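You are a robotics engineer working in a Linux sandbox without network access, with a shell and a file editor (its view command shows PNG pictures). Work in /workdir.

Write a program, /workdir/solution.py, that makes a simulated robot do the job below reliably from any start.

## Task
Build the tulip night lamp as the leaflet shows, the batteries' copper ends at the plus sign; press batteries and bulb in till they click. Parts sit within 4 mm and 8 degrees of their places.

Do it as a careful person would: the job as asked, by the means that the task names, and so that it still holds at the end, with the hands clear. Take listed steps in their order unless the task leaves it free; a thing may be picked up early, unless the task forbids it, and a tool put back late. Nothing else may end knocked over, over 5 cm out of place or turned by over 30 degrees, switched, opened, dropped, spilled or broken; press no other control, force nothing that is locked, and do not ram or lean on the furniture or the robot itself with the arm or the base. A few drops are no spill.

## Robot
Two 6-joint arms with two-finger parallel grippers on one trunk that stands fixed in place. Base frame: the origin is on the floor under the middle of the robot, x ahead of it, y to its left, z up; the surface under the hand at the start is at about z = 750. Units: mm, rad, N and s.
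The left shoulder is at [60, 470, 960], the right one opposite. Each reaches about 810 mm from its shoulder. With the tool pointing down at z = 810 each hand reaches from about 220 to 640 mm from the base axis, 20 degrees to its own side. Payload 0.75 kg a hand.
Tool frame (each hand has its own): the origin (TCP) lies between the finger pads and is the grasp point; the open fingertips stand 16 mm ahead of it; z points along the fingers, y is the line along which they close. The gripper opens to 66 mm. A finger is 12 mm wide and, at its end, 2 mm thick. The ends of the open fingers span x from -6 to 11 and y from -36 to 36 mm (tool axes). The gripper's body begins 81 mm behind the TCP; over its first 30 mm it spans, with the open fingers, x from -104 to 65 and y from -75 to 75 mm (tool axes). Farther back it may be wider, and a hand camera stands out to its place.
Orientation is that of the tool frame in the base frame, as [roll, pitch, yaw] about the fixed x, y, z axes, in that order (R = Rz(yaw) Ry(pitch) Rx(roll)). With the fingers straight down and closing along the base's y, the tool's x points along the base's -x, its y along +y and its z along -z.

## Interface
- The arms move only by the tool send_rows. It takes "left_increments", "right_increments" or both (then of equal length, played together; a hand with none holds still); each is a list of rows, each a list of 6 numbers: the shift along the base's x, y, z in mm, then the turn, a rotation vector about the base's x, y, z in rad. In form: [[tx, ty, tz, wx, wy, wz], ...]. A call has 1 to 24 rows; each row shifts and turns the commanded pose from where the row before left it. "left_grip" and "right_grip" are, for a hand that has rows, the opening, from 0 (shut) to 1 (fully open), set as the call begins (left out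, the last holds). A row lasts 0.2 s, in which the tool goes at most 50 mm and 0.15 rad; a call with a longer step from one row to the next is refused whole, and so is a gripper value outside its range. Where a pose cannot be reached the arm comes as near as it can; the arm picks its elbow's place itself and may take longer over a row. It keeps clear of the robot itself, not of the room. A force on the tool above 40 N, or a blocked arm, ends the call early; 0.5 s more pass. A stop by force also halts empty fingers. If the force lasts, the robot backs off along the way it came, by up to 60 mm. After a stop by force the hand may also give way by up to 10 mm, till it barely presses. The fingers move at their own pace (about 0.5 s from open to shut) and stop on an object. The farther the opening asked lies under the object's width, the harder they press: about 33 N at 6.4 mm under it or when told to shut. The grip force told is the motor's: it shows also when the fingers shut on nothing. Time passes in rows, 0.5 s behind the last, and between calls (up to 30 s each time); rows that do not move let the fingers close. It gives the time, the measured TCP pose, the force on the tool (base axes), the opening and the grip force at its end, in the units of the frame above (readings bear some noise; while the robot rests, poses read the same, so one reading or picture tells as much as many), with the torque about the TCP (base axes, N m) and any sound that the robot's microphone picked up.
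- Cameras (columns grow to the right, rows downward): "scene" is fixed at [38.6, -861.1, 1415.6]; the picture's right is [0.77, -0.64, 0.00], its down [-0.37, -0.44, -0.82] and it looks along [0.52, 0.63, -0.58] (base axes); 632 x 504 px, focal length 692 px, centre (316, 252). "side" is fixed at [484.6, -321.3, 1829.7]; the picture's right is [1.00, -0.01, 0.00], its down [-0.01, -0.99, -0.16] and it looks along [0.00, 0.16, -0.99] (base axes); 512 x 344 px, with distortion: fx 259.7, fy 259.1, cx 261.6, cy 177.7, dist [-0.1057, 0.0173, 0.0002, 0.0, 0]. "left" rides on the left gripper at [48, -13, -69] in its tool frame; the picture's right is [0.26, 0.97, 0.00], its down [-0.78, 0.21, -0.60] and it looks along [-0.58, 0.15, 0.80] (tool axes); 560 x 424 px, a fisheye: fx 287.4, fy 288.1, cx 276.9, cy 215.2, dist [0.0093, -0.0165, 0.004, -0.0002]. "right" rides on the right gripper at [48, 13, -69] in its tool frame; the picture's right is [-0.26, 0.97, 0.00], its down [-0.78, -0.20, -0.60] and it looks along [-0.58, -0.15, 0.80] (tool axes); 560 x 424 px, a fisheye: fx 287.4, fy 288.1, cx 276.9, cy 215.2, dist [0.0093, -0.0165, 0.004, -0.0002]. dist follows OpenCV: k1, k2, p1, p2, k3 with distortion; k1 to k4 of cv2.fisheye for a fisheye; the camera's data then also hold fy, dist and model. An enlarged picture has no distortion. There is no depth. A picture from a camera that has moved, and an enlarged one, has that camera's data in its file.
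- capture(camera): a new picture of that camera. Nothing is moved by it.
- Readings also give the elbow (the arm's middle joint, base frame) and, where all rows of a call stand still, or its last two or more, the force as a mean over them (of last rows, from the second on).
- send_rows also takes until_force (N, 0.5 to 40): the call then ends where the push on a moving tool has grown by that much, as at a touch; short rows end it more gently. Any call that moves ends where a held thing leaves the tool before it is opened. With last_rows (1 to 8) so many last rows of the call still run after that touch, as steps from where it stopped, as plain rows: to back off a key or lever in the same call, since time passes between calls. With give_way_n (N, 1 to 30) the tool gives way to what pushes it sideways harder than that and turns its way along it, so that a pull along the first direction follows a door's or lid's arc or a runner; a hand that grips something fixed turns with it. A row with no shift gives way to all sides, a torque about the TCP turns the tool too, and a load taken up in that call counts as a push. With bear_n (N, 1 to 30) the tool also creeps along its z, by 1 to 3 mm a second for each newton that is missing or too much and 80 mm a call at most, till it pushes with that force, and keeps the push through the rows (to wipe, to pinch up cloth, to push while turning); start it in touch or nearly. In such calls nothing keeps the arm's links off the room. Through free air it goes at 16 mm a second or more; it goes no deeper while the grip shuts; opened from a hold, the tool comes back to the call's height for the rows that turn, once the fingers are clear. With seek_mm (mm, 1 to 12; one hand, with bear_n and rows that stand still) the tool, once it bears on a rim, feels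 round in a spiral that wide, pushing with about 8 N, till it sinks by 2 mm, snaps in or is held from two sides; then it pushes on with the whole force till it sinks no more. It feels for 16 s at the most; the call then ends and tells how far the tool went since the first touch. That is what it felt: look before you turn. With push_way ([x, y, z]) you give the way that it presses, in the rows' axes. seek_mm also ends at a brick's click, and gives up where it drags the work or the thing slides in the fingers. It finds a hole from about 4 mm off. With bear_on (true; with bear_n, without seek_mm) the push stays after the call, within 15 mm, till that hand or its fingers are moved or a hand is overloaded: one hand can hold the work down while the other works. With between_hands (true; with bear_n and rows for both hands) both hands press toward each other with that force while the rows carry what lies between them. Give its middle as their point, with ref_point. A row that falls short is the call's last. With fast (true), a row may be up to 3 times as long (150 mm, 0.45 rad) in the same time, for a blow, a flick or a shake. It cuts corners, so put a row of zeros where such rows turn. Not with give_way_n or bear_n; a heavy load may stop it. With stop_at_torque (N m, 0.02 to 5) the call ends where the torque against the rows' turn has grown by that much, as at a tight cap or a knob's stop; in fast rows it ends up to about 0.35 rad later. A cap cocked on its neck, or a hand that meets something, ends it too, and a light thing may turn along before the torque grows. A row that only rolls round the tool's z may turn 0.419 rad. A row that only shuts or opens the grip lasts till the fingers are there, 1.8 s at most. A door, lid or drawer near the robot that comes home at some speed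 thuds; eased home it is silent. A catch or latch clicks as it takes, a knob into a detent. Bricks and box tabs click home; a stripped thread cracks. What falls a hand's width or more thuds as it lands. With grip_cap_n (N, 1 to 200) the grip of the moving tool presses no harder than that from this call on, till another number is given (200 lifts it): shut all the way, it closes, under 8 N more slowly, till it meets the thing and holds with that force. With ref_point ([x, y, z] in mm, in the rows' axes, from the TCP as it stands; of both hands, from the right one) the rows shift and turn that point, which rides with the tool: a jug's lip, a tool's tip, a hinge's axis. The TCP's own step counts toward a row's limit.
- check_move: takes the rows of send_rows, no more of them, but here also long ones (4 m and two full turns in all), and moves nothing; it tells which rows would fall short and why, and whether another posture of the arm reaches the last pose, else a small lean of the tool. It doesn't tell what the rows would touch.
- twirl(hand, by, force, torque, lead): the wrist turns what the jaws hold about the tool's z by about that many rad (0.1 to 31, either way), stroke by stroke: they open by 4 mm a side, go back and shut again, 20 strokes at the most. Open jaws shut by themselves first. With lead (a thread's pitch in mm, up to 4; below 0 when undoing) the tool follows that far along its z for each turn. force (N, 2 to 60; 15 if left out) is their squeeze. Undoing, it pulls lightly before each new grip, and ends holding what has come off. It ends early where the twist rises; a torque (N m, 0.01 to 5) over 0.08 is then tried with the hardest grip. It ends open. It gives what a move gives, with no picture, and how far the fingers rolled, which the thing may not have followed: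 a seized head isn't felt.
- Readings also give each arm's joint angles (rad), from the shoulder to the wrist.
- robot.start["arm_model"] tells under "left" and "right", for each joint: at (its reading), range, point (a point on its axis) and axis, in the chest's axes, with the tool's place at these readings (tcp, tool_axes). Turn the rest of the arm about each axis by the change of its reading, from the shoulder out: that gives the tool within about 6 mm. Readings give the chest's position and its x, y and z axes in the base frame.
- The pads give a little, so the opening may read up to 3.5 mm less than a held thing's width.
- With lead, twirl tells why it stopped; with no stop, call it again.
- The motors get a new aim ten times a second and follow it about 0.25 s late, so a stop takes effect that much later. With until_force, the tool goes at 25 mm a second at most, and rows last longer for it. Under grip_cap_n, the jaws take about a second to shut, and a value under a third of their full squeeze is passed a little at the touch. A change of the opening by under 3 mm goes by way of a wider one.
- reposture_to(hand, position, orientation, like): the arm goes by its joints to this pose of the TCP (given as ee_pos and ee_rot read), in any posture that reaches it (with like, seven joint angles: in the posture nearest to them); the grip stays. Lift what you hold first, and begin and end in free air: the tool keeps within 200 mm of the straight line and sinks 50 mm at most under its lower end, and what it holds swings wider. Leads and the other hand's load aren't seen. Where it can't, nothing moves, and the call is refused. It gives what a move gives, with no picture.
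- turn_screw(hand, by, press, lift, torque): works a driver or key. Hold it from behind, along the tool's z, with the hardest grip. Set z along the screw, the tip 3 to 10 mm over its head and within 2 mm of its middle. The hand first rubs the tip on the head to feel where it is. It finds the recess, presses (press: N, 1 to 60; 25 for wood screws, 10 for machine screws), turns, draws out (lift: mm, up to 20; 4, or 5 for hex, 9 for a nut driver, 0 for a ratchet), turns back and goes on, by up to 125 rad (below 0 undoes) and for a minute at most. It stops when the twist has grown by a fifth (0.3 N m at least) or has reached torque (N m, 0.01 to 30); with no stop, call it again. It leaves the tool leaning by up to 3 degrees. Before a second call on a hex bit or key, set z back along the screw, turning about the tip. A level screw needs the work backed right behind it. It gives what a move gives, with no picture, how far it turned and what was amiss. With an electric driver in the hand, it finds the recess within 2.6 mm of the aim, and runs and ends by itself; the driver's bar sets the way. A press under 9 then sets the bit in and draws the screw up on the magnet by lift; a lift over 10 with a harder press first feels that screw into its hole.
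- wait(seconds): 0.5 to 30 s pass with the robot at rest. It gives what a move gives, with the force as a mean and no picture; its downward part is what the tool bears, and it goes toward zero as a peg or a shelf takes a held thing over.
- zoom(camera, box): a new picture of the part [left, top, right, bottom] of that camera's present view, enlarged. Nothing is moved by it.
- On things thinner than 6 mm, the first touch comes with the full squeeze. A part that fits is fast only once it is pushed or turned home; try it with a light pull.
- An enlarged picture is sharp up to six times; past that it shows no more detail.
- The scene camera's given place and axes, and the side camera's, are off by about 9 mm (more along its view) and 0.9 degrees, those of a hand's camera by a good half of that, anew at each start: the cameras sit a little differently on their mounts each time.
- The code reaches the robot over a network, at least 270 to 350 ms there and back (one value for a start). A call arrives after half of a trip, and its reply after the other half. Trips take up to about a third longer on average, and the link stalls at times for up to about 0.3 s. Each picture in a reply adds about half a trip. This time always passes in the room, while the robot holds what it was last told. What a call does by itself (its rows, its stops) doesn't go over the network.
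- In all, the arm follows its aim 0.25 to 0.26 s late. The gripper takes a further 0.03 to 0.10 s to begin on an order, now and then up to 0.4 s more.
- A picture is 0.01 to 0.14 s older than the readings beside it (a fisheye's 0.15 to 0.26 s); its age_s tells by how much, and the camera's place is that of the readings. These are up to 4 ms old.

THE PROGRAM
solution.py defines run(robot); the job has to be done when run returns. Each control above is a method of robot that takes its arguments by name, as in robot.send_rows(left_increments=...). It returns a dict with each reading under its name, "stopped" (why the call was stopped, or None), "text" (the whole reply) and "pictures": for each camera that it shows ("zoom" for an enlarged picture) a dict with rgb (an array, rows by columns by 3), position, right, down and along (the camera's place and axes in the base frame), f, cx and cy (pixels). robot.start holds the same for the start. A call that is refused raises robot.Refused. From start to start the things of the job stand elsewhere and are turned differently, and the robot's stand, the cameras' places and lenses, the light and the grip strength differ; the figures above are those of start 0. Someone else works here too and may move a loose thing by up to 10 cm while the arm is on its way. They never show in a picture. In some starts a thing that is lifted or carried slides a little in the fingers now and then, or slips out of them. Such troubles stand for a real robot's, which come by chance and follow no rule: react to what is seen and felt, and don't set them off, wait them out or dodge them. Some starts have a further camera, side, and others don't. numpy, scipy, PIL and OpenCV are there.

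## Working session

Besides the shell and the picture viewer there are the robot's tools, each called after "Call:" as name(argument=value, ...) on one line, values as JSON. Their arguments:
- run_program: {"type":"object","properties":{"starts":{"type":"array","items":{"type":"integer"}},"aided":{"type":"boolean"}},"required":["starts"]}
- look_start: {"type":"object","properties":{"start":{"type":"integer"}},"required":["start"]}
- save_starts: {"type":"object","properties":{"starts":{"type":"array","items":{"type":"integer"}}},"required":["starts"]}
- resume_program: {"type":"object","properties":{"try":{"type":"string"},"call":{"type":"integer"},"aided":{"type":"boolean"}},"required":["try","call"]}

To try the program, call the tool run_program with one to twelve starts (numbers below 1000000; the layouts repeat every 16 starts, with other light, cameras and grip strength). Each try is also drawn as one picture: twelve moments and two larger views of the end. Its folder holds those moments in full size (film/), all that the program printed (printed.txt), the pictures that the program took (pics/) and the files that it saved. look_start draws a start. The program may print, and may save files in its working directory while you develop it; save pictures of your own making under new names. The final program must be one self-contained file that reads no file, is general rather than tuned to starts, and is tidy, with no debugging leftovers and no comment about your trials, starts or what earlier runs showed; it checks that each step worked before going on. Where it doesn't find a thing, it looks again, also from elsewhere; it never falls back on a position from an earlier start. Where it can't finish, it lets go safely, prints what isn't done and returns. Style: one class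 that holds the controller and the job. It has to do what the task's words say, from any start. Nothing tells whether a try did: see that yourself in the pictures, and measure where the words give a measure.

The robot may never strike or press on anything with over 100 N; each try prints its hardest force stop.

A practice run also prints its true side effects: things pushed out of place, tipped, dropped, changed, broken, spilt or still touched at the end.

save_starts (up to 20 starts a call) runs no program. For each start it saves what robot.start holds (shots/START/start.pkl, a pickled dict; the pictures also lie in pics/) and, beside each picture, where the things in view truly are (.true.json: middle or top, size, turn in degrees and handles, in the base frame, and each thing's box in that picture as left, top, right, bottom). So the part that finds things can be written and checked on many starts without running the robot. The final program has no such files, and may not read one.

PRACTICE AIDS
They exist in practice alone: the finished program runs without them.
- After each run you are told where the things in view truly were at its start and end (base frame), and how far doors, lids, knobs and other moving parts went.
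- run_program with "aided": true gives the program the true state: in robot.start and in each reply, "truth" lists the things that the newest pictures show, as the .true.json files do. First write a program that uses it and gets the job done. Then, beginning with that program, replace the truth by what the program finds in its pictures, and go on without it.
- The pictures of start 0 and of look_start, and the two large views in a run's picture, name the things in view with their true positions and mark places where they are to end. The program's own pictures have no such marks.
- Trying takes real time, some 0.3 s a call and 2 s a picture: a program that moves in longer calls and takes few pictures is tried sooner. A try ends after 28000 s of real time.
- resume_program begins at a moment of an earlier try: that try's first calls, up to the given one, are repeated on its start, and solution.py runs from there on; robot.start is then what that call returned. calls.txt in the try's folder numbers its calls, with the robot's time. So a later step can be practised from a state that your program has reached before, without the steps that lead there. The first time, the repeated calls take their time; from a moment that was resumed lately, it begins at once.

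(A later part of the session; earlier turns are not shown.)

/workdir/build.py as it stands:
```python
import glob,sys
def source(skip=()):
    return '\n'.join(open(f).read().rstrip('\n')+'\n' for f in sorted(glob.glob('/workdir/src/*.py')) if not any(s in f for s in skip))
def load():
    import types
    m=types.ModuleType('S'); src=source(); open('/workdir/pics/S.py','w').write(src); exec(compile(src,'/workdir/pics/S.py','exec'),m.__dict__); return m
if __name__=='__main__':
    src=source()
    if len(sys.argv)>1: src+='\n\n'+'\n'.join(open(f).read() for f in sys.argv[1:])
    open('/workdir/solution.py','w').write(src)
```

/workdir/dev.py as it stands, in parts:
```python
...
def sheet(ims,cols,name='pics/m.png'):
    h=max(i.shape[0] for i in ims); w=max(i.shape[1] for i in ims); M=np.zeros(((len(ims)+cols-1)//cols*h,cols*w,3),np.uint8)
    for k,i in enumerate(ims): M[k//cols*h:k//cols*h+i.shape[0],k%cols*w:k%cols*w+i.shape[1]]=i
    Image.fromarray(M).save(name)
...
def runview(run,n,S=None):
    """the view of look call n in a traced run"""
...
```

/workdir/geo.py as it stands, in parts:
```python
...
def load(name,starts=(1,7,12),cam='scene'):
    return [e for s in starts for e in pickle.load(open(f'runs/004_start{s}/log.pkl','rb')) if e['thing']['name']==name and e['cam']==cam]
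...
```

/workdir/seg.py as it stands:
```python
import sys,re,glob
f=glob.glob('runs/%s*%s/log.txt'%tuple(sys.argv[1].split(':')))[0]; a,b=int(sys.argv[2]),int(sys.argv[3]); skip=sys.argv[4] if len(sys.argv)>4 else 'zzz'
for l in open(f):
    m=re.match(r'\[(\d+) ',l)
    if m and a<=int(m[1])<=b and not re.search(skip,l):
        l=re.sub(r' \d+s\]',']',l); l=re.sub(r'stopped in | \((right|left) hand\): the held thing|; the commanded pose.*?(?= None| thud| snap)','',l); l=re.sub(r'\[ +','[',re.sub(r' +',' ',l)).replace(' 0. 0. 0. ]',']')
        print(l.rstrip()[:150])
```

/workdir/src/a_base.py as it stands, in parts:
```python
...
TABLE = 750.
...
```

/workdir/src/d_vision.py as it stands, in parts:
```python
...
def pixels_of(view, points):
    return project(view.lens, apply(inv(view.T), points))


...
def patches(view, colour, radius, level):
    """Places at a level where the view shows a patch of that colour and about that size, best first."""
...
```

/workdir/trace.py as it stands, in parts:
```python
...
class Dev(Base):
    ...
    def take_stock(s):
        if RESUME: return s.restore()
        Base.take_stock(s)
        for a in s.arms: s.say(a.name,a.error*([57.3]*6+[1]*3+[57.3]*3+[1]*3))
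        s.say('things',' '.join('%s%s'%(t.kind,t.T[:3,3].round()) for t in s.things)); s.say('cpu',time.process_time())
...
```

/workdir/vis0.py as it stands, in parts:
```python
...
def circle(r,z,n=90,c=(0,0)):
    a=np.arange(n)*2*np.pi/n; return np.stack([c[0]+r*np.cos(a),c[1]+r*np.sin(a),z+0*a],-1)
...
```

View /workdir/pics/m.png

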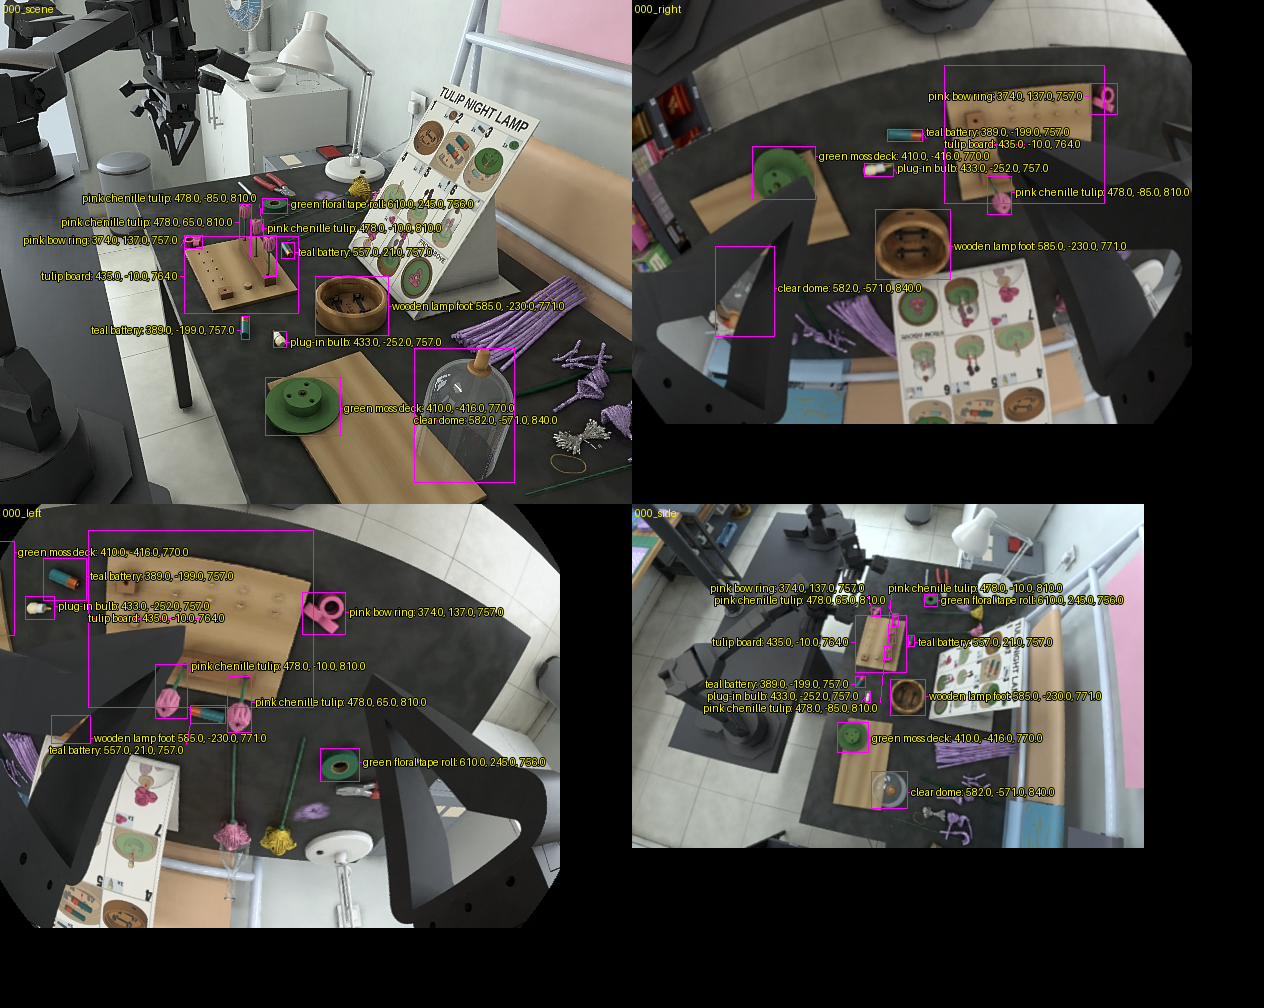

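```bash
cd /workdir && cat > x_stock.py <<'E'
MAXSURVEY=10
def build(s):
    s.take_stock()
Dev.build=build
E
python3 build.py trace.py x_stock.py; cat dev.py
```

```text
import build, pickle, numpy as np, cv2, time, sys
from PIL import Image
S=build.load(); globals().update({k:v for k,v in S.__dict__.items() if not k.startswith('__')})
np.set_printoptions(precision=2,suppress=True,linewidth=200,legacy='1.25')
def mkview(p,mask=None,T=None):
    m=np.zeros(p['rgb'].shape[:2],np.float32) if mask is None else mask.astype(np.float32)
    return Record(lens=lens_of(p),T=camera_of(p) if T is None else T,tone=cv2.GaussianBlur(p['rgb'].astype(np.float32),(0,0),.6),mask=m,rgb=p['rgb'])
def draw(v,edges,T=None,k=1,crop=None):
    im=cv2.resize((255*(np.clip(v.tone,0,255)/255)**.8).astype(np.uint8),None,fx=k,fy=k,interpolation=cv2.INTER_CUBIC)
    if edges is None: return im
    uv=pixels_of(v,apply(T,edges.points))
    for p,g in zip(uv,edges.good): cv2.circle(im,tuple(int(round(x)) for x in (p+.5)*k-.5),1,(0,255,255) if g else (255,0,0),-1)
    if crop:
        c=((uv.min(0)+uv.max(0))/2*k); r=max(np.ptp(uv,axis=0).max()*k*.6,30)
        im=cv2.warpAffine(im,np.array([[crop/2/r,0,crop/2-c[0]*crop/2/r],[0,crop/2/r,crop/2-c[1]*crop/2/r]]),(crop,crop),flags=cv2.INTER_AREA)
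    return im
def sheet(ims,cols,name='pics/m.png'):
    h=max(i.shape[0] for i in ims); w=max(i.shape[1] for i in ims); M=np.zeros(((len(ims)+cols-1)//cols*h,cols*w,3),np.uint8)
    for k,i in enumerate(ims): M[k//cols*h:k//cols*h+i.shape[0],k%cols*w:k%cols*w+i.shape[1]]=i
    Image.fromarray(M).save(name)
def tune(make,par,free,cases,spreads,rounds=3,reaches=(3,2,2),minshare=.6):
    """cases: list of [views,T]; refines parameters of make(**par)"""
    from scipy.spatial import cKDTree
    for it in range(rounds):
        shape=make(**par); alts=[make(**{**par,k:par[k]+.02}) for k in free]; H=np.eye(len(free))*.5; b=np.zeros(len(free)); sh=[]
        for c in cases:
            f=fit(c[0],shape,c[1],reaches,spreads); c[1]=f.T; sh.append(f.share)
            Hc=np.zeros((6+len(free),)*2); bc=np.zeros(6+len(free)); Hc[:6,:6]=np.diag(1/np.array(spreads,float)**2)
            for v,e,s in zip(c[0],f.edges,f.shares):
                if e is None or s<minshare: continue
                r,J=misfit(v,e,f.T); eye=apply(inv(f.T),v.T[:3,3]); cols=[]
                for a in alts:
                    P=outline(a,eye)[0]; d,i=cKDTree(P).query(e.points); cols.append(((P[i]-e.points)*J[:,:3]).sum(1)/.02*(d<.1))
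                J=np.c_[J,np.array(cols).T]; w=np.minimum(3*e.worth,1)/(1+r**2)**2; Hc+=J.T@(J*w[:,None]); bc+=J.T@(w*r)
            g=Hc[6:,:6]@np.linalg.inv(Hc[:6,:6]); H+=Hc[6:,6:]-g@Hc[:6,6:]; b+=bc[6:]-g@bc[:6]
        x=np.linalg.solve(H,b)
        for k,d in zip(free,x): par[k]=round(par[k]+float(np.clip(d,-1,1)),2)
        print('share %.2f'%np.mean(sh),{k:par[k] for k in free})
    return par

import json,glob
def loadpic(f):
    p=json.load(open(f[:-4]+'.json')); p['rgb']=np.array(Image.open(f).convert('RGB')); return p
class Fake:
    def __init__(s,start): s.start=start
def builder(start):
    return LampBuilder(Fake(pickle.load(open(f'shots/{start}/start.pkl','rb'))))
def review(b,hand,p):
    arm=b.arms[hand]; arm.q=inverse(hand,camera_of(p)@inv(arm.mount))
    class R:
        def zoom(s,**k): return dict(pictures=dict(zoom=p))
        def capture(s,**k): return dict(pictures={hand:p})
    b.robot=R(); return b.look(hand) if 'model' in p else b.look(hand,np.zeros(3),10)
def show(v,shape,T,k=1,crop=None,others=()):
    f=fit([v],shape,T,FINEST,[1e-3]*3+[1e-5]*3,others=others); return draw(v,f.edges[0],T,k,crop)
def rect(v,T,xr,yr,k=10,grid=5):
    xs=np.arange(xr[0],xr[1],1/k); ys=np.arange(yr[1],yr[0],-1/k)
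    uv=pixels_of(v,apply(T,np.stack(np.broadcast_arrays(xs[None],ys[:,None],0.),-1))).astype(np.float32)
    im=(255*(np.clip(cv2.remap(v.tone,uv[...,0],uv[...,1],cv2.INTER_CUBIC),0,255)/255.)**.8).astype(np.uint8)
    for x in range(int(np.ceil(xr[0]/grid))*grid,int(xr[1]),grid):
        for y in range(int(np.ceil(yr[0]/grid))*grid,int(yr[1]),grid):
            cv2.drawMarker(im,(int(round((x-xr[0])*k)),int(round((yr[1]-y)*k))),(0,255,255) if x%(2*grid)==0 and y%(2*grid)==0 else (0,100,255),cv2.MARKER_CROSS,5,1)
        if x%(2*grid)==0: cv2.putText(im,str(x),(int((x-xr[0])*k)-6,10),0,0.4,(255,255,0))
    for y in range(int(np.ceil(yr[0]/2/grid))*2*grid,int(yr[1]),2*grid): cv2.putText(im,str(y),(0,int((yr[1]-y)*k)+3),0,0.4,(255,255,0))
    return im
def side(v,T):
    a=T[:3,2]; n=v.T[:3,3]-T[:3,3]; n=unit(n-a*(n@a)); return pose(np.stack([np.cross(a,n),a,n],1),T[:3,3])
def drawfit(r,i,size=400):
    v,e=r.scaled[i],r.edges[i]
    return draw(v,e,shifted(r.T,r.slips[i]),max(1,int(900/v.tone.shape[0])),size) if e is not None else np.zeros((size,size,3),np.uint8)
def tune(make,par,free,cases,spreads,rounds=3,error=1.5,play=.7):
    from scipy.spatial import cKDTree
    for it in range(rounds):
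        shape=make(**par); alts=[make(**{**par,k:par[k]+.02}) for k in free]; n=len(free); H=np.eye(n)*2.; b=np.zeros(n); sh=[]
        for c in cases:
            f=fit(c[0],shape,c[1],error,spreads,play=play); c[1]=f.T; sh+=f.shares; m=len(c[0])
            Hc=np.zeros((n+6+3*m,)*2); bc=np.zeros(n+6+3*m); Hc[n:n+6,n:n+6]=np.diag(1/np.array(spreads,float)**2); Hc[n+6:,n+6:]=np.eye(3*m)/play**2*10
            for i,(v,e) in enumerate(zip(f.scaled,f.edges)):
                if e is None or f.shares[i]<.3: continue
                T=shifted(f.T,f.slips[i]); r,J=misfit(v,e,T); eye=apply(inv(T),v.T[:3,3]); A=np.zeros((len(r),n+6+3*m))
                for j,a in enumerate(alts):
                    P=outline(a,eye)[0]; d,k=cKDTree(P).query(e.points); A[:,j]=((P[k]-e.points)*J[:,:3]).sum(1)/.02*(d<.1)
                A[:,n:n+6]=J; A[:,n+6+3*i:n+9+3*i]=J[:,:3]; bc[n+6+3*i:n+9+3*i]-=f.T[:3,:3].T@f.slips[i]/play**2*10
                w=np.minimum(3*e.worth,1)/(1+(r/2.5)**2)**2; Hc+=A.T@(A*w[:,None]); bc+=A.T@(w*r)
            g=Hc[:n,n:]@np.linalg.inv(Hc[n:,n:]); H+=Hc[:n,:n]-g@Hc[n:,:n]; b+=bc[:n]-g@bc[n:]
        for k,d in zip(free,np.linalg.solve(H,b)): par[k]=round(par[k]+float(np.clip(d,-1,1)),2)
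    print(np.round(sh,2),{k:par[k] for k in free})
    return par

def runview(run,n,S=None):
    """the view of look call n in a traced run"""
    V=pickle.load(open(f'runs/{run}/views.pkl','rb')); i=[k for k,v in enumerate(V) if v['n']==n][0]; r=V[i]
    f=[f for f in sorted(glob.glob(f'runs/{run}/pics/*.png')) if '/000_' not in f][i-len(V)]; p=loadpic(f); p0=loadpic(sorted(glob.glob(f'runs/*_start{run.split("start")[1]}/pics/000_{r["hand"]}.png'))[-1])
    v=Record(lens=lens_of(p),T=r['T'],tints={},tone=cv2.GaussianBlur(p['rgb']*colour_gains(p0['rgb']),(0,0),.6),rec=r,arm=sys.intern(r['hand']),q=r['q'],rgb=p['rgb'],whole='model' in p)
    tool=forward(SHOULDERS[r['hand']]+r['error'][12:],r['q']+r['error'][:6]); v.tool=tool
    m=finger_mask(lens_of(p0),inv(tool)@v.T,r['gap'],p0['rgb'].shape[:2])
    if not v.whole:
        grid=np.stack(np.meshgrid(np.arange(560),np.arange(560)),-1); m=sample(m,project(lens_of(p0),rays_of(v,grid)@v.T[:3,:3]))
    v.mask=m; return v
```

Call:
run_program(starts=[106], aided=true)

```text
start 106: the program ran to its end; ended at 144 s after 83 calls; force stops 0; side effects: none; picture: runs/030_start106/film.png
truly, at the start (base frame, mm): wooden lamp foot middle [585.0, -230.0, 771.0], turned -99.0 degrees; green moss deck middle [410.0, -416.0, 770.0], turned 80.0 degrees; pink chenille tulip middle [478.0, 65.0, 810.0], turned -90.0 degrees; pink chenille tulip middle [478.0, -10.0, 810.0], turned -90.0 degrees; pink chenille tulip middle [478.0, -85.0, 810.0], turned -90.0 degrees; clear dome middle [582.0, -571.0, 840.0], turned 101.0 degrees; pink bow ring middle [374.0, 137.0, 757.0], turned 67.0 degrees; teal battery middle [557.0, 21.0, 757.0], turned -94.0 degrees; teal battery middle [389.0, -199.0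, 757.0], turned 72.0 degrees; plug-in bulb middle [433.0, -252.0, 757.0], turned 0.0 degrees; tulip board middle [435.0, -10.0, 764.0], turned -90.0 degrees; green floral tape roll middle [610.0, 245.0, 756.0], turned -90.0 degrees
truly, at the end (base frame, mm): wooden lamp foot middle [585.0, -230.0, 771.0], turned -99.0 degrees; green moss deck middle [410.0, -416.0, 770.0], turned 80.0 degrees; pink chenille tulip middle [478.0, 65.0, 810.0], turned -90.0 degrees; pink chenille tulip middle [478.0, -10.0, 810.0], turned -90.0 degrees; pink chenille tulip middle [478.0, -85.0, 810.0], turned -90.0 degrees; clear dome middle [582.0, -571.0, 840.0], turned 101.0 degrees; pink bow ring middle [374.0, 137.0, 757.0], turned 67.0 degrees; teal battery middle [557.0, 21.0, 757.0], turned -94.0 degrees; teal battery middle [389.0, -199.0, 757.0], turned 72.0 degrees; plug-in bulb middle [433.0, -252.0, 757.0], turned 0.0 degrees; dome board middle [472.0, -499.0, 754.0], turned -87.0 degrees; spare glue stick middle [575.0, 370.0, 753.0], turned -86.0 degrees
Stopped: dev abort. Not in the lamp: tulip, deck, dome, battery, bulb, ring.
```

```bash
cd /workdir && cat > t6.py <<'E'
from dev import *
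run='030_start106'
V=pickle.load(open(f'runs/{run}/views.pkl','rb')); ims=[]
for r in V:
    if r['n']<55: continue
    v=runview(run,r['n'])
    if not v.whole: continue
    im=v.rgb.copy(); level=TABLE+157
    P=patches(v,'knob',13,level); k=np.array([588,-570,level])
    for i,p in enumerate(P[:10]):
        u=pixels_of(v,p); cv2.putText(im,str(i),(int(u[0]),int(u[1])),0,.5,(0,255,255))
    u=pixels_of(v,k); cv2.circle(im,(int(u[0]),int(u[1])),20,(255,0,0)); print(r['n'],[(i,p[:2]) for i,p in enumerate(P) if norm(p-k)<30],v.T[:3,3])
    ims.append(im)
sheet(ims,3)
E
python3 t6.py
```

```text
59 [] [ 265.85  257.15 1153.75]
62 [] [ 273.36  258.31 1133.06]
66 [] [ 267.99 -503.03 1142.1 ]
72 [] [ 279.22 -502.83 1127.49]
77 [] [ 261.07 -325.47 1145.17]
82 [] [ 276.06 -322.61 1126.24]
```

View /workdir/pics/m.png

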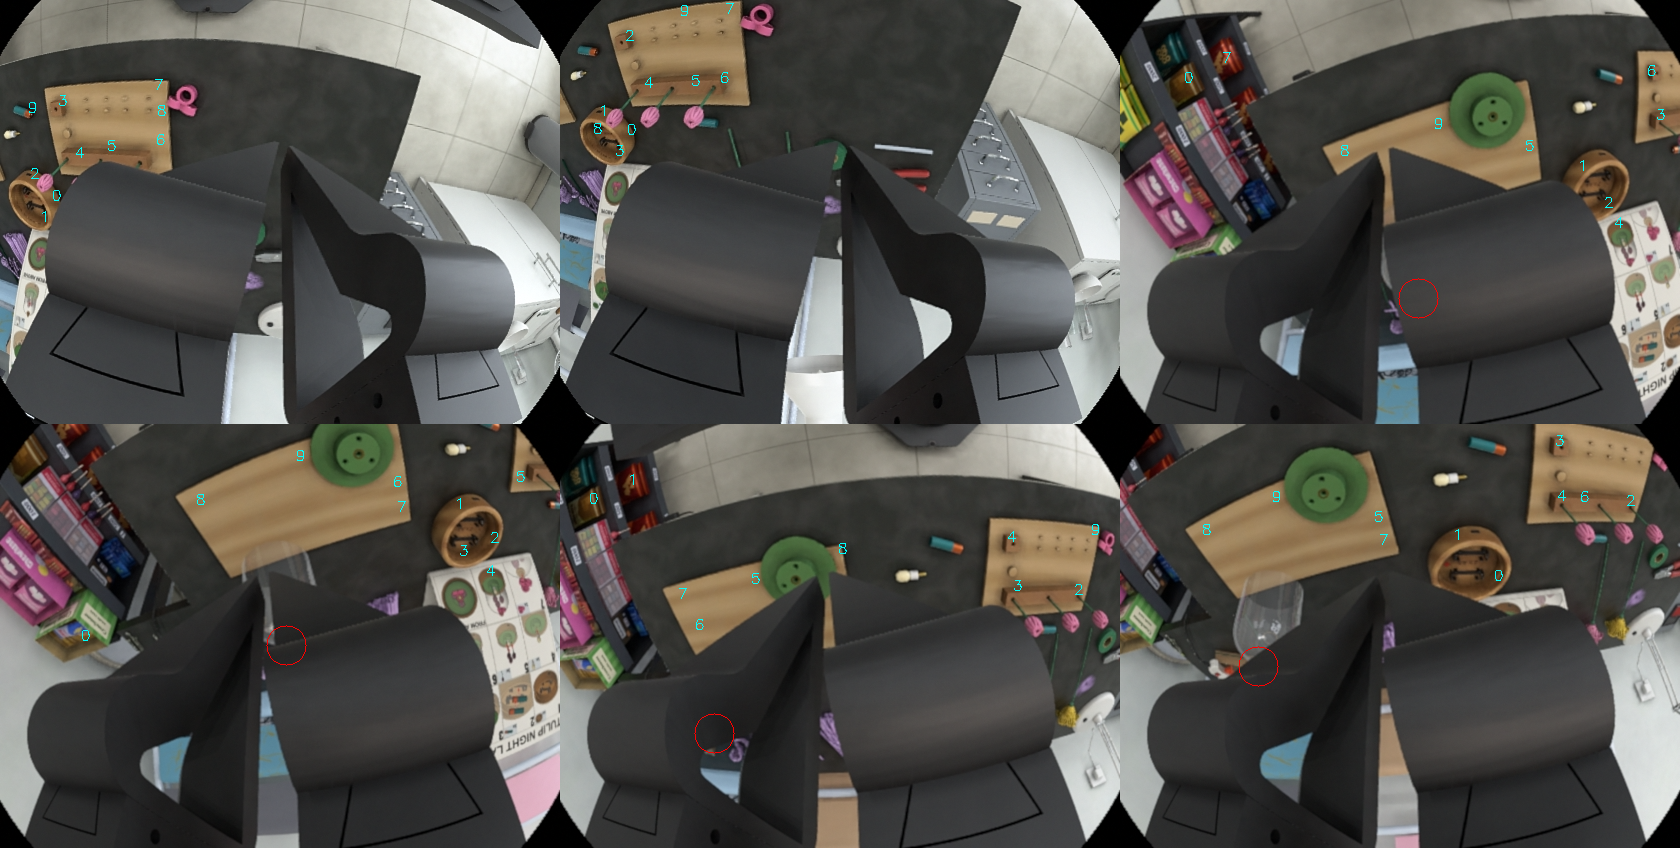

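```bash
cd /workdir && grep -n -A12 'def survey' src_027/f_job.py; grep -n 'gap=4' e2[5-9].py e3*.py | head
```

```text
297:    def survey(self, arms):
298-        """Yields whole views of the table from above; each further round strays more from the usual lookouts."""
299-        for stray, arm in product((0, .5, 1), arms):
300-            self.park(arm.other)
301-            lookouts = sorted(LOOKOUTS[arm.name], key=lambda y: abs(y - self.tool(arm)[1, 3]))
302-            for y, tilt in product(lookouts, (0, .3)):
303-                x, across, yaw = self.random.uniform(-1, 1, 3) * stray * (40, 80, .8)
304-                R = rot(Z * (.2 * np.arctan2(y - arm.shoulder[1], 240) + yaw)) @ rot(-Y * tilt) @ DOWN
305-                self.travel(arm, pose(R, (310 + 100 * tilt + x, y + across, 1075)), gap=4)
306-                yield self.look(arm)
307-
308-    def detect(self, view, kind, thing=None):
309-        """Looks closely at the likeliest unexplained patches of a kind's colour; gives the first that is one."""
```

```bash
cd /workdir && diff src_027/f_job.py src/f_job.py | head -220
```

```text
28,31c28,32
< def resting(shape):
<     """The pose in which a part rests on a bare, level surface at the origin."""
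<     rest = shape.rests[-1][0]
<     return grounded(shape, np.eye(4) if rest[2, 2] > .9 else rest)
---
> def resting(thing):
>     """The ways a part may next rest on a level surface at the origin; only an overturned ring has more than one."""
>     rests = [rest for rest, _ in thing.shape.rests]
>     rests = rests[:1] if len(rests) == 1 or thing.kind == 'ring' and thing.T[2, 2] > -.4 else rests[:0:-1]
>     return [grounded(thing.shape, np.eye(4) if rest[2, 2] > .9 else rest) for rest in rests]
211c212,213
<         q = inverse(arm.shoulder, self.raised(arm, now, now[2, 3] + 20)) - arm.error[:6]
---
>         nearer = shifted(now, 50 * unit((arm.shoulder - now[:3, 3]) * (1, 1, 0)))
>         q = inverse(arm.shoulder, self.raised(arm, nearer, now[2, 3] + 20)) - arm.error[:6]
221,222c223,225
<         if arm.q[2] < LOWEST[2]:
<             self.unfold(arm)
---
>         for _ in range(3):
>             if arm.q[2] < LOWEST[2]:
>                 self.unfold(arm)
309,312c312,318
<         """Looks closely at the likeliest unexplained patches of a kind's colour; gives the first that is one."""
<         shape, others = SHAPES[kind], self.hiding(thing)
<         colour, radius, patch = shape.sign
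<         for rest, headings in shape.rests:
---
>         """Looks closely at the likeliest unexplained patches of a kind's colour; gives the best that is one.
> 
>         A part that has gone astray may rest in any way, and on top of something.
>         """
>         shape, others, results = SHAPES[kind], self.hiding(thing), []
>         (colour, radius, patch), astray = shape.sign, thing is not None and kind in STOCK and not self.built(thing)
>         for level, (rest, headings) in product((0, 26, 52), shape.rests) if astray else [(0, shape.rests[0])]:
314,315c320,322
<             places = [place for place in patches(view, colour, radius, TABLE + offset[2])
<                       if unexplained(view, place, colour, others)]
---
>             places = [place for place in patches(view, colour, radius, TABLE + level + offset[2])
>                       if unexplained(view, place, colour, others)
>                       and (not level or room(np.r_[place, shape.radius], self.besides(thing), 0, 1) < 0)]
318,319c325,327
<                 close = self.look(view.arm, np.vstack([apply(T, shape.hull) for T in starts]), 12)
<                 result = recognise(close, shape, starts, 12 + radius / 4, others, [8, 8, 8, .07, .07, .15])
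---
>                 close = self.look(view.arm, np.vstack([apply(T, shape.hull) for T in starts]), 12 + 12 * astray)
>                 result = recognise(close, shape, starts, 12 + radius / 4, others, [8, 8, 8, .07, .07, .15],
>                                    astray or abs(rest[2, 2]) < .7)
323,324c331,334
<                     return result
<         return None
---
>                     results.append(result)
>                     if result.share > .8 or not astray:
>                         return result
>         return max(results, key=lambda result: result.share, default=None)
495c505
<             result = recognise(view, thing.shape, [thing.T], 12, self.hiding(thing), LOOSE)
---
>             result = recognise(view, thing.shape, [thing.T], 12, self.hiding(thing), LOOSE, not self.built(thing))
552c562
<         """Yields a few spots, of the table or the board, where a part has room and both arms reach it."""
---
>         """Yields spots of the table or the board with room for a part: four for both arms, then two for the right."""
554c564
<         extent = norm(apply(resting(thing.shape), thing.shape.hull)[:, :2], axis=1).max()
---
>         extent = norm(apply(resting(thing)[-1], thing.shape.hull)[:, :2], axis=1).max()
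560,564c570,575
<         tall = room(np.insert(spots + 95 * Z, 3, 0, -1), self.besides(thing), 0, 110)
<         far = np.max([norm(spots[:, :2] - shoulder[:2], axis=1) for shoulder in SHOULDERS.values()], 0)
<         merit = .7 * tall - np.maximum(far, 560) + 3 * np.minimum(spare, 12)
<         for _ in range(4):
<             spot = spots[merit.argmax()]
---
>         tall = room(np.insert(spots + 95 * Z, 3, 0, -1), self.besides(thing), 0, 160)
>         right, left = (norm(spots[:, :2] - SHOULDERS[arm.name][:2], axis=1) for arm in self.arms)
>         shared = .7 * np.minimum(tall, 110) - np.maximum(np.maximum(right, left), 560)
>         merit = 3 * np.minimum(spare, 12)
>         for handiness in [shared] * 4 + [tall - np.maximum(right, 420)] * 2:
>             spot = spots[np.argmax(merit + handiness)]
570c581,582
<         return [shifted(turn @ resting(thing.shape), spot) for spot in self.free_spots(thing) for turn in spins(6)]
---
>         return [shifted(turn @ rest, spot) for rest in resting(thing) for spot in self.free_spots(thing)
>                 for turn in spins(6)]
575c587,588
<         Ways of taking it that are given are good for the move to a stopover only.
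---
>         Ways of taking it that are given are good for the move to a stopover only. A stopover at which the ring is
>         not yet upright is rated by the holds that turn it further.
596c609,612
<             best = min(best, plan(taking, there, False, plan(there, placing, True).cost + 3), key=lambda p: p.cost)
---
>             onward = plan(there, placing, True).cost
>             if thing.kind == 'ring' and via[2, 2] < .5:
>                 onward = 15 * (1 - via[2, 2]) + min(way.cost for way in there if way.hold.T[2, 2] < -.9 * via[2, 2])
>             best = min(best, plan(taking, there, False, onward + 3), key=lambda p: p.cost)
608c624,627
<         """Closes the fingers on a part; gives the things on which it stands, or None if it was not gripped."""
---
>         """Closes the fingers on a part; gives the things on which it stands, or None if it was not gripped.
> 
>         Fingers that are held up beside the part are narrowed and go on.
>         """
620c639,645
<         if seen and self.glide(arm, shifted(goal, Z * style.reach_in), pads, 1.) and self.sink(arm, goal, pads, 10) < 3:
---
>         over = seen and self.glide(arm, shifted(goal, Z * style.reach_in), pads, 1.)
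>         left = self.sink(arm, goal, pads, 10) if over else np.inf
>         if 3 < left < 8:
>             self.send(arm, np.zeros((3, 6)), hold.width + 1.5)
>             left = self.sink(arm, goal, pads, 10)
>             self.trace('narrowed', left)
>         if left < 3:
780,781c805,821
<         for attempt in range(4):
<             if over_seat() if anchor else over_spot():
---
>         def threaded():
>             """Eases a ring onto the knob; if its rim catches, the seat is shifted toward the side that rises."""
>             if not (self.aim(arm, hold, anchor) and self.glide(arm, goal(style.entry), lead(), 1.3 * style.within)):
>                 return False
>             for height in (style.catch + 2, style.catch - 2):
>                 self.sink(arm, goal(height), lead(), 4)
>                 if not self.aim(arm, hold, anchor):
>                     return False
>                 off = inv(anchor.T @ seat) @ self.tool(arm) @ arm.held
>                 self.trace('stage', height, off[:3, 3], 57.3 * off[:2, 2])
>                 if norm(off[:2, 2]) > .12:
>                     seat[:3, 3] -= seat[:3, :2] @ unit(off[:2, 2])
>                     return False
>             return True
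> 
>         for attempt in range(5):
>             if over_seat() and (not style.catch or threaded()) if anchor else over_spot():
797c837
<             if anchor and attempt == 1:
---
>             if anchor and attempt == 2:
825c865
<         for _ in range(8):
---
>         for _ in range(12):
832c872
<             if norm(off[:2]) < 8 and 3 < off[2] < HANDLING[thing.kind].catch + 3:
---
>             if norm(off[:2]) < 8 and 3 < off[2] < HANDLING[thing.kind].catch + 3 and thing.T[2, 2] > .92:
```

```bash
cd /workdir && python3 seg.py 028:98 541 640 | cut -c1-135
```

```text
[541] fit track lamp 0.82 moved [-0.6 -0.4 0.2 0. 0. -0. ] vs [-8. -1.5 0.7]
[541] fit track dome 0.92 moved [0.2 1.1 0.9 0. 0.4 -0. ] vs [-7.6 -1.1 0.5]
[541] checked True 1.79 0.37
[541] === install ring
[543] fit find ring 0.89 moved [-0.2 -1. 5. -0.9 0.3 -0.7] vs [-7.1 -0.5 3.1]
[546] fit track ring 0.85 moved [-0.4 0.2 -0.5 0.4 -0.1 0.2] vs [-7.5 -0.3 2.5]
[546] plan ring [348.4 -157.2 751.3] right cost 4.5 final lean -0 gap 47
[547] mv r [5.9 -14.6 -38.5 22.5 48. 236.3] -> [342.5 -154.9 823.5] F [0.8 1.5 -1.5] gap 47.3 g0.0
[548] mv r [5.9 -14.6 -38.5 22.5 48. 236.3] -> [347.9 -161.8 813.5] F [5.4 5.8 -1.8] gap 47.3 g0.0
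[549] mv r [5.9 -14.6 -38.5 22.5 48. 236.3] -> [348.2 -163.4 797.8] F [-0.8 0.3 2.6] gap 47.3 g0.0
[550] fit track ring 0.93 moved [0.4 0.3 0.8 -0. 0.1 0. ] vs [-7. -0. 3.3]
[551] mv r [0.9 1.1 -3.4 6.8 -1.5 0.7] -> [348.7 -161.4 793.5] F [0.7 0.6 2.3] gap 47.3 g0.0
[552] mv r [-1.6 -0.3 -6.4] -> [347.6 -161.9 786.9] F [1.7 0.8 2.3] gap 47.3 g0.1
[553] mv r [-1.1 0.4 -8.9] -> [345.9 -161.2 778.3] F [0.8 1.4 1.7] gap 47.3 g0.1
[554] mv r [0.6 -0.3 -9.2] -> [345.7 -161.4 769.2] F [-0.5 0.7 2.7] gap 47.3 g0.1
[555] ! right row 2 left the tool None F [-2.6 -1.7 -0.5]
[555] mv r [0. 0. 0. 0. 0. 0.] -> [345. -162.1 768.2] F [-2.6 -1.7 -0.5] gap 31.7 g0.1
[556] mv r [0. 0. 0. 0. 0. 0.] -> [345.4 -161.5 768.3] F [-0.2 0.3 1.9] gap 31.5 g4.1
[557] mv r [2.3 2.8 52.4 0.7 -0.6 -0.2] -> [343.9 -163.4 807.6] F [-0.3 -0.3 -4.3] gap 31.8 g0.1
[558] fit held ring 0.19 moved [-0.2 -0.4 0.8 0.1 1.9 -1.1] vs [-6.6 -0.5 43.4]
[558] lost ring [347.2 -159.1 750.3]
[559] mv r [0. 0. 0. 0. 0. 0.] -> [344.8 -162.6 809.6] F [0.8 0. -3.7] gap 47.1 g0.1
[560] mv r [-0.6 -0.5 40.1] -> [345. -162.2 847.1] F [-0.2 -0.3 -4.7] gap 47.1 g0.1
[560] picked False
[562] fit find ring 0.90 moved [-0.7 -0.4 1.6 0.5 -1. -0. ] vs [-7.4 -0.5 3.2]
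[565] fit track ring 0.93 moved [-0.6 -0.1 -0.3 0.1 -0. 0. ] vs [-8.1 -0.6 2.9]
[565] plan ring [345.8 -159.6 751.6] right cost 5.2 final lean -0 gap 41
[566] mv r [0.2 -16.1 -34.1 19.1 37. 139.3] -> [348.1 -165.4 811.5] F [5.3 5.4 -3.6] gap 41.3 g0.1
[567] mv r [0.2 -16.1 -34.1 19.1 37. 139.3] -> [345. -164.3 798.1] F [1.5 0.7 2.2] gap 41.3 g0.0
[568] fit track ring 0.92 moved [0.4 -0.1 0. -0. 0.1 -0. ] vs [-7.7 -0.7 2.9]
[569] mv r [2.2 -1.5 -4.2 3.2 -7.9 1.1] -> [348.2 -165.4 792.5] F [0.7 -0.5 1.6] gap 41.3 g0.1
[570] mv r [-3.7 1.1 -5.] -> [344.2 -164.1 787.6] F [1.2 1.4 2.4] gap 41.3 g0.0
[571] mv r [-0.5 0. -9.5] -> [344.1 -164.2 778.5] F [1.3 0.7 1.6] gap 41.3 g0.0
[572] mv r [-0.4 0.1 -9.9] -> [343.2 -164.1 768.3] F [1. 1.2 2.1] gap 41.3 g0.1
[573] ! right row 2 left the tool None F [-1.3 -1.9 0.1]
[573] mv r [0. 0. 0. 0. 0. 0.] -> [342.7 -164.4 767.6] F [-1.3 -1.9 0.1] gap 35.0 g0.1
[574] mv r [0. 0. 0. 0. 0. 0.] -> [342.9 -163.6 767.7] F [0.8 0.1 -0.6] gap 31.6 g0.0
[575] mv r [2. 3.1 52.3 0.8 -0.5 -0. ] -> [341.5 -166.1 807.1] F [-0.4 -1. -3.6] gap 31.8 g0.1
[576] fit slid ring 0.49 moved [19.5 -0.1 -0.3 -1.8 -38.9 2.2] vs [6.1 -0.8 40.5]
[576] lost ring [344.6 -161.9 750.3]
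[577] mv r [0. 0. 0. 0. 0. 0.] -> [341.3 -164.3 809.2] F [-0.3 -0.1 -4. ] gap 40.9 g0.0
[578] mv r [-0.5 -0.6 40.1 -0. -0. -0. ] -> [341.4 -164.2 846.8] F [-0.8 -0.4 -3.7] gap 40.9 g0.0
[578] picked False
[580] fit find ring 0.89 moved [1.1 0.2 1.7 0.8 -0.7 0.1] vs [-7.2 -0.8 3.2]
[583] fit track ring 0.91 moved [-0.6 -0.1 -0.5 0.2 -0. 0.1] vs [-7.8 -1. 2.7]
[583] plan ring [345.1 -161.9 751.4] right cost 5.5 final lean -0 gap 47
[584] mv r [1.5 -21.9 -44.9 24.2 43.5 158.3] -> [342.8 -158.8 817.8] F [4.9 6.2 -1.9] gap 47.3 g0.1
[585] mv r [1.5 -21.9 -44.9 24.2 43.5 158.3] -> [344.3 -165.9 799. ] F [1. 0.4 2.3] gap 47.3 g0.0
[586] fit track ring 0.93 moved [0.3 0.4 0.2 -0.1 0.1 0. ] vs [-7.5 -0.5 2.9]
[587] mv r [2.1 -1.9 -5.1 4.6 -7.2 1.2] -> [347.2 -168.2 792.3] F [1.3 0.4 2.2] gap 47.3 g0.0
[588] mv r [-3.4 1.9 -4.5] -> [343.7 -166.6 787.2] F [0.9 0.7 2.6] gap 47.3 g0.0
[589] mv r [-0.7 0.6 -9.3] -> [342.4 -166.1 778. ] F [0. 0.7 2.8] gap 47.3 g0.1
[590] mv r [0.6 0.1 -9.3] -> [342.4 -166. 767.9] F [0.6 -0.3 1.3] gap 47.3 g0.1
[591] ! right row 2 left the tool None F [-1.4 -0.7 0.3]
[591] mv r [0. 0. 0. 0. 0. 0.] -> [342.2 -166.4 767.7] F [-1.4 -0.7 0.3] gap 29.9 g3.8
[592] ! right row 3 left the tool None F [-0.9 -1.1 0.5]
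[592] mv r [0. 0. 0. 0. 0. 0.] -> [342.3 -166. 767.8] F [-0.9 -1.1 0.5] gap 31.4 g1.4
[593] mv r [2.5 2.6 52.3 0.7 -0.6 -0. ] -> [341.5 -167.8 806.7] F [-0.6 -0.9 -3.8] gap 32.0 g2.0
[594] fit held ring 0.88 moved [-0.3 -0.2 -0. -0.8 0.4 0.7] vs [-7.7 -0.6 1.8]
[594] picked True
[594] #### offset [1.5 1.9 0. ]
[595] mv r [130.2 -9.8 164.5 -2.3 -1. -90.4] -> [470.3 -170.8 1001.7] F [-7.9 -5.6 -3.3] gap 32.0 g1.9
[596] mv r [130.2 -9.8 164.5 -2.3 -1. -90.4] -> [477.8 -170.6 985.9] F [3.1 3.3 3. ] gap 32.0 g1.6
[597] fit track dome 0.82 moved [1.7 -1. 0.6 -0. -0.1 0. ] vs [-7. -1.1 1.1]
[597] fit held ring 0.81 moved [-0. -0. -0.1 0. -0.1 -0.2] vs [-8. -0.5 2.4]
[598] mv r [-3.2 -3.4 4.4 6.8 -0.8 -0.2] -> [474.2 -173.1 987. ] F [3.8 2. 1.5] gap 32.0 g1.4
[599] mv r [0.7 0.4 -6.7] -> [474.5 -172.7 980.9] F [3.1 1.7 1.7] gap 32.0 g1.7
[600] fit track dome 0.89 moved [0.3 0.2 -0.2 0.1 -0.1 -0. ] vs [-6.9 -1. 0.9]
[600] fit held ring 0.85 moved [-0. -0. 0.1 -0. -0. -0. ] vs [-8.1 -0.7 2.1]
[601] mv r [0.4 0. -7.9] -> [475. -171.9 975.2] F [2.6 2.5 2.9] gap 32.0 g1.8
[602] mv r [1.6 -4.3 8.3 -0.5 -0.5 0.1] -> [476.7 -176.5 981.1] F [4. 2.9 1.6] gap 32.0 g1.8
[603] mv r [-1.7 3.1 -4.9] -> [475.2 -173.8 978.5] F [3.7 1.6 1.8] gap 32.0 g1.9
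[604] mv r [-0.4 0.8 -3.9] -> [474.8 -173.2 974.4] F [3.8 2. 1.8] gap 32.0 g2.0
[605] fit track dome 0.87 moved [0.1 0.1 -0. 0. -0. -0. ] vs [-6.8 -0.9 0.9]
[605] fit held ring 0.83 moved [-0. -0.1 0. -0.2 0.1 -0. ] vs [-7.7 -1.2 2.5]
[606] mv r [-0.1 0.6 -2.8] -> [474.7 -172.3 973.3] F [2.3 2.5 2.6] gap 32.0 g1.9
[607] mv r [-0. -0.3 -3.7] -> [473.9 -172.2 968. ] F [1.8 1.1 2.3] gap 31.8 g1.8
[608] mv r [0.5 -0.3 -2.] -> [473.7 -171.8 965.7] F [2.9 2.6 2.8] gap 31.8 g1.1
[609] fit track dome 0.86 moved [0.2 -0.5 0.3 0.1 0.1 -0. ] vs [-7.5 -1.5 1.2]
[609] fit held ring 0.79 moved [0.1 0.2 0.1 0.5 -0.5 0.3] vs [-7.9 -0.8 1.9]
[609] stage 21 [-1.7 -1.4 20.6] [0.1 -0.7]
[610] mv r [0.9 -0.9 -3.6] -> [474.2 -171.3 964.8] F [1.5 1.1 5.4] gap 31.9 g1.7
[611] mv r [0.7 -0.7 -2.7] -> [474.5 -171.1 962.7] F [1.5 1.8 4.4] gap 31.9 g1.7
[612] fit track dome 0.85 moved [0.3 0.3 0.5 0. 0.1 0. ] vs [-7. -1.3 1.6]
[612] fit held ring 0.84 moved [-0.2 -0.5 1.6 -0.3 0.3 -0.2] vs [-8.2 -1.4 2.5]
[612] stage 17 [-1.7 -1.4 18.7] [-0. -0.8]
[613] mv r [1.3 -1.4 -5.6] -> [475.1 -171.8 957.2] F [1. 2.5 5.9] gap 32.0 g2.0
[614] mv r [0.7 -0.9 -5.6] -> [475.7 -173. 952. ] F [0.8 1.9 3.8] gap 31.7 g1.7
[615] mv r [0.1 0.3 -6.] -> [476.5 -173.1 948.2] F [1.7 0.9 3. ] gap 31.5 g0.9
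[616] mv r [-0.5 0.4 -2.1] -> [475.7 -173.4 945. ] F [1.1 2.1 4.9] gap 31.4 g0.5
[616] sunk 0.97
[617] mv r [-0.3 -0.7 1.5 0.1 -0.1 -0.1] -> [475.6 -173.3 944.8] F [-1.4 0.1 5.6] gap 31.1 g0.5
[618] fit track dome 0.84 moved [0.2 -0.9 -0.1 0.1 0.3 -0. ] vs [-7.5 -1.4 1.6]
[618] fit slid ring 0.85 moved [-1. 0.3 13. -0.9 -3.7 -0.1] vs [-8.6 -1.3 3.3]
[618] seated True 14.03 4.84 False
[619] mv r [0. 0. 0. 0. 0. 0.] -> [475.4 -173.2 946.4] F [1.5 1.6 9.2] gap 46.7 g0.1
[620] mv r [0.8 0.5 60.1 1.2 -1.6 0.3] -> [476.9 -174.4 985.7] F [-1.5 -1.1 -3.2] gap 47.4 g0.0
[620] placed True
[621] fit track dome 0.31 moved [-1.3 0.7 -1.6 0.1 -0.1 -0. ] vs [-3.8 -0.7 -0.1]
[621] fit track ring 0.85 moved [-4.7 0.3 0.4 -0.7 0.6 -0. ] vs [-7.4 -1.5 3.3]
[621] checked True 4.69 0.93
[623] fit find ring 0.87 moved [0.5 0.2 -0.6 0. -0.5 -0.7] vs [-7. -1.2 2.7]
[625] fit track ring 0.80 moved [-0.4 -0. -0.4 1.7 -0. 1. ] vs [-7.3 -1.6 2.3]
[625] plan ring [474.6 -175.2 929. ] right cost 0.3 final lean 15 gap 39
[626] mv r [58.4 -34.5 -37.2 10.5 37. 56.3] -> [477.4 -175.2 969.4] F [3.9 2.4 2.8] gap 39.0 g0.1
[627] fit track ring 0.87 moved [-0.2 0.3 0.5 -0.1 -0.2 0.1] vs [-7.5 -1.2 2.7]
[627] fit track dome 0.53 moved [-1.5 0.4 -2.6 -0.1 0. 0. ] vs [-3.9 -0.8 -1. ]
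[628] mv r [0.9 -1.9 2.8 -1.8 -6. 0.4] -> [478.9 -177.5 968. ] F [3.1 3.7 1.4] gap 39.0 g0.1
[629] mv r [-2. 2.4 -3.8] -> [477.3 -175.1 965.3] F [3.6 2.4 2.3] gap 39.0 g0.0
[630] mv r [-0.5 -0.1 -8.6] -> [476. -175.5 957.9] F [3.2 1.3 1.6] gap 39.0 g0.0
[631] mv r [0.8 0.3 -9.7] -> [477.2 -174.5 953.8] F [0.6 -0.4 1.1] gap 39.0 g0.0
[632] mv r [-0.5 -0.8 -5.6] -> [476.3 -174.6 949.6] F [1.5 0.2 2.8] gap 39.0 g0.1
[633] mv r [0.4 -0.4 -1.5] -> [475.9 -174.8 948.3] F [0.8 1.7 2.1] gap 39.0 g0.1
[634] ! right row 4 left the tool None F [0.3 0.7 2. ]
[634] mv r [0. 0. 0. 0. 0. 0.] -> [476. -174.7 947.7] F [0.3 0.7 2. ] gap 23.9 g6.5
[635] mv r [0. 0. 0. 0. 0. 0.] -> [476. -174.8 947.9] F [1.4 0.9 1.5] gap 22.9 g22.6
[636] mv r [-0.2 0.3 54.7 0.7 -0.7 0.1] -> [476.1 -173.8 987.2] F [-0.1 -0.1 -3.8] gap 23.7 g0.2
[637] fit slid ring 0.41 moved [-10.1 -1.1 -6.1 3.7 -7.8 1.4] vs [-18.7 -0.6 35.2]
[637] lost ring [479.2 -175.7 929.6]
[638] mv r [0. 0. 0. 0. 0. 0.] -> [476.2 -173.6 989.9] F [-0.1 -0.3 -3.1] gap 38.9 g0.1
[639] mv r [-0.6 -0.6 40.2 -0. -0. 0. ] -> [476.8 -173.4 1030.1] F [-0.7 -1.4 -3.9] gap 38.9 g0.0
[639] picked False
```

```bash
cd /workdir && python3 seg.py 028:103 222 250 | cut -c1-135
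```

```text
[222] mv r [6.8 3.6 57. 0.8 -1.5 0.1] -> [358.1 -246.1 821.5] F [-1.2 -1.3 -3.7] gap 14.6 g33.1
[223] fit held bulb 0.87 moved [0.2 -0.1 -0.2 -0. -0.1 -0.2] vs [-0.2 -4.9 0.3]
[223] picked True
[224] mv r [131.2 105. 31.5 -50.7 -36.7 53.7] -> [504.7 -134.7 888.3] F [-4.6 -7.7 0. ] gap 14.6 g33.5
[225] mv r [131.2 105. 31.5 -50.7 -36.7 53.7] -> [501. -135.6 871.1] F [0.5 2.1 1.9] gap 14.6 g32.9
[226] fit track deck 0.77 moved [0. 0. 0.2 0.3 0. 0. ] vs [1. -6.4 2. ]
[226] fit held bulb 0.76 moved [-0.5 0.2 0.2 -0.1 -0.1 0. ] vs [0.7 -5.7 0.7]
[227] mv r [-10.4 -2.8 -11.1] -> [490.7 -137.6 857.7] F [2.1 2.4 0.9] gap 14.6 g32.8
[228] fit track deck 0.79 moved [-0. 0.3 0.2 0.1 0.1 0. ] vs [1. -6.1 2.2]
[228] fit held bulb 0.80 moved [-0.1 0.1 0.2 -0.5 -0.6 0. ] vs [1. -5.6 1.5]
[228] #### DROP bulb entry [496.8 -140.7 813.9]
[231] mv r [1.2 0.3 -5.5] -> [489.9 -138. 854.9] F [-2.6 -1.8 3.7] gap 14.6 g32.6
[232] mv r [1.1 0.3 -5.2] -> [490.3 -138. 850. ] F [-6.1 -5.3 6.7] gap 14.6 g32.9
[232] sunk 13.99
[233] mv r [-1.8 -0.5 4.5 -0.2 -0.2 0.1] -> [490.4 -138. 850.1] F [-1.1 -1. 2.9] gap 14.6 g32.4
[234] fit track deck 0.77 moved [-0.1 -0.1 -0.3 0. 0.1 0. ] vs [0.9 -6.2 1.9]
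[234] fit slid bulb 0.75 moved [-2.3 1.8 -8.2 3.5 4.9 -0.2] vs [0.3 -5.7 1.5]
[234] seated True 6.92 5.39 False
[235] mv r [2.5 3.6 54.5 1.8 -1.1 -0.4] -> [490.7 -136.9 882.6] F [0.1 -0.4 -3.9] gap 14.6 g32.7
[236] mv r [0.5 -3.8 -25.5 -4.2 -4.1 -0.5] -> [493.8 -137. 882.9] F [1.1 1.5 2.1] gap 14.6 g33.6
[237] fit track deck 0.03 moved [-0.3 -0.1 0.6 -0. 0. -0. ] vs [-8.4 -5.3 -31.5]
[238] mv r [1.5 2.4 61.3 1.8 -1.1 -0.4] -> [493. -138. 919.2] F [0.7 -1.1 -3.8] gap 14.6 g32.9
[239] mv r [-205.7 -296.4 146.7 26.6 58.5 11.5] -> [313.1 -431.3 1076.8] F [4.2 2.3 1.9] gap 14.6 g32.7
[240] mv r [-205.7 -296.4 146.7 26.6 58.5 11.5] -> [288. -433.9 1084. ] F [4.2 1.6 2.2] gap 14.6 g32.9
[241] mv l [156. -515.7 -211.5 -23. -21.5 -27.4] -> [446.4 -77.9 870.1] F [-5.9 9.3 -0.1] gap 65.9 g0.0
[242] fit find lamp 0.97 moved [0.2 0. -0.8 -0.6 -0.3 0. ] vs [1.1 -6. 0.1]
[243] mv l [-4. -10.9 44.3 -3. -5. 11.2] -> [440.2 -90.2 886.1] F [5.7 -9.9 -1.7] gap 65.9 g0.1
[244] fit find deck 0.01 moved [0.8 -9.3 14.4 0.5 -0. 48. ] vs [252.6 276.9 -238.5]
[246] mv l [17.4 8.6 9.3 7.2 -11.4 -27.7] -> [456.8 -81.8 896.9] F [-2.3 0.2 -3.5] gap 65.9 g0.1
[247] fit find deck 0.01 moved [5.6 1.9 17.5 0.4 -0. 45. ] vs [257.5 288.1 -235.4]
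[249] mv l [-151.3 154.7 169.5 27.4 28. 33.2] -> [311.9 63.9 1073.8] F [-0.2 -0.5 -3.5] gap 3.7 g0.1
```

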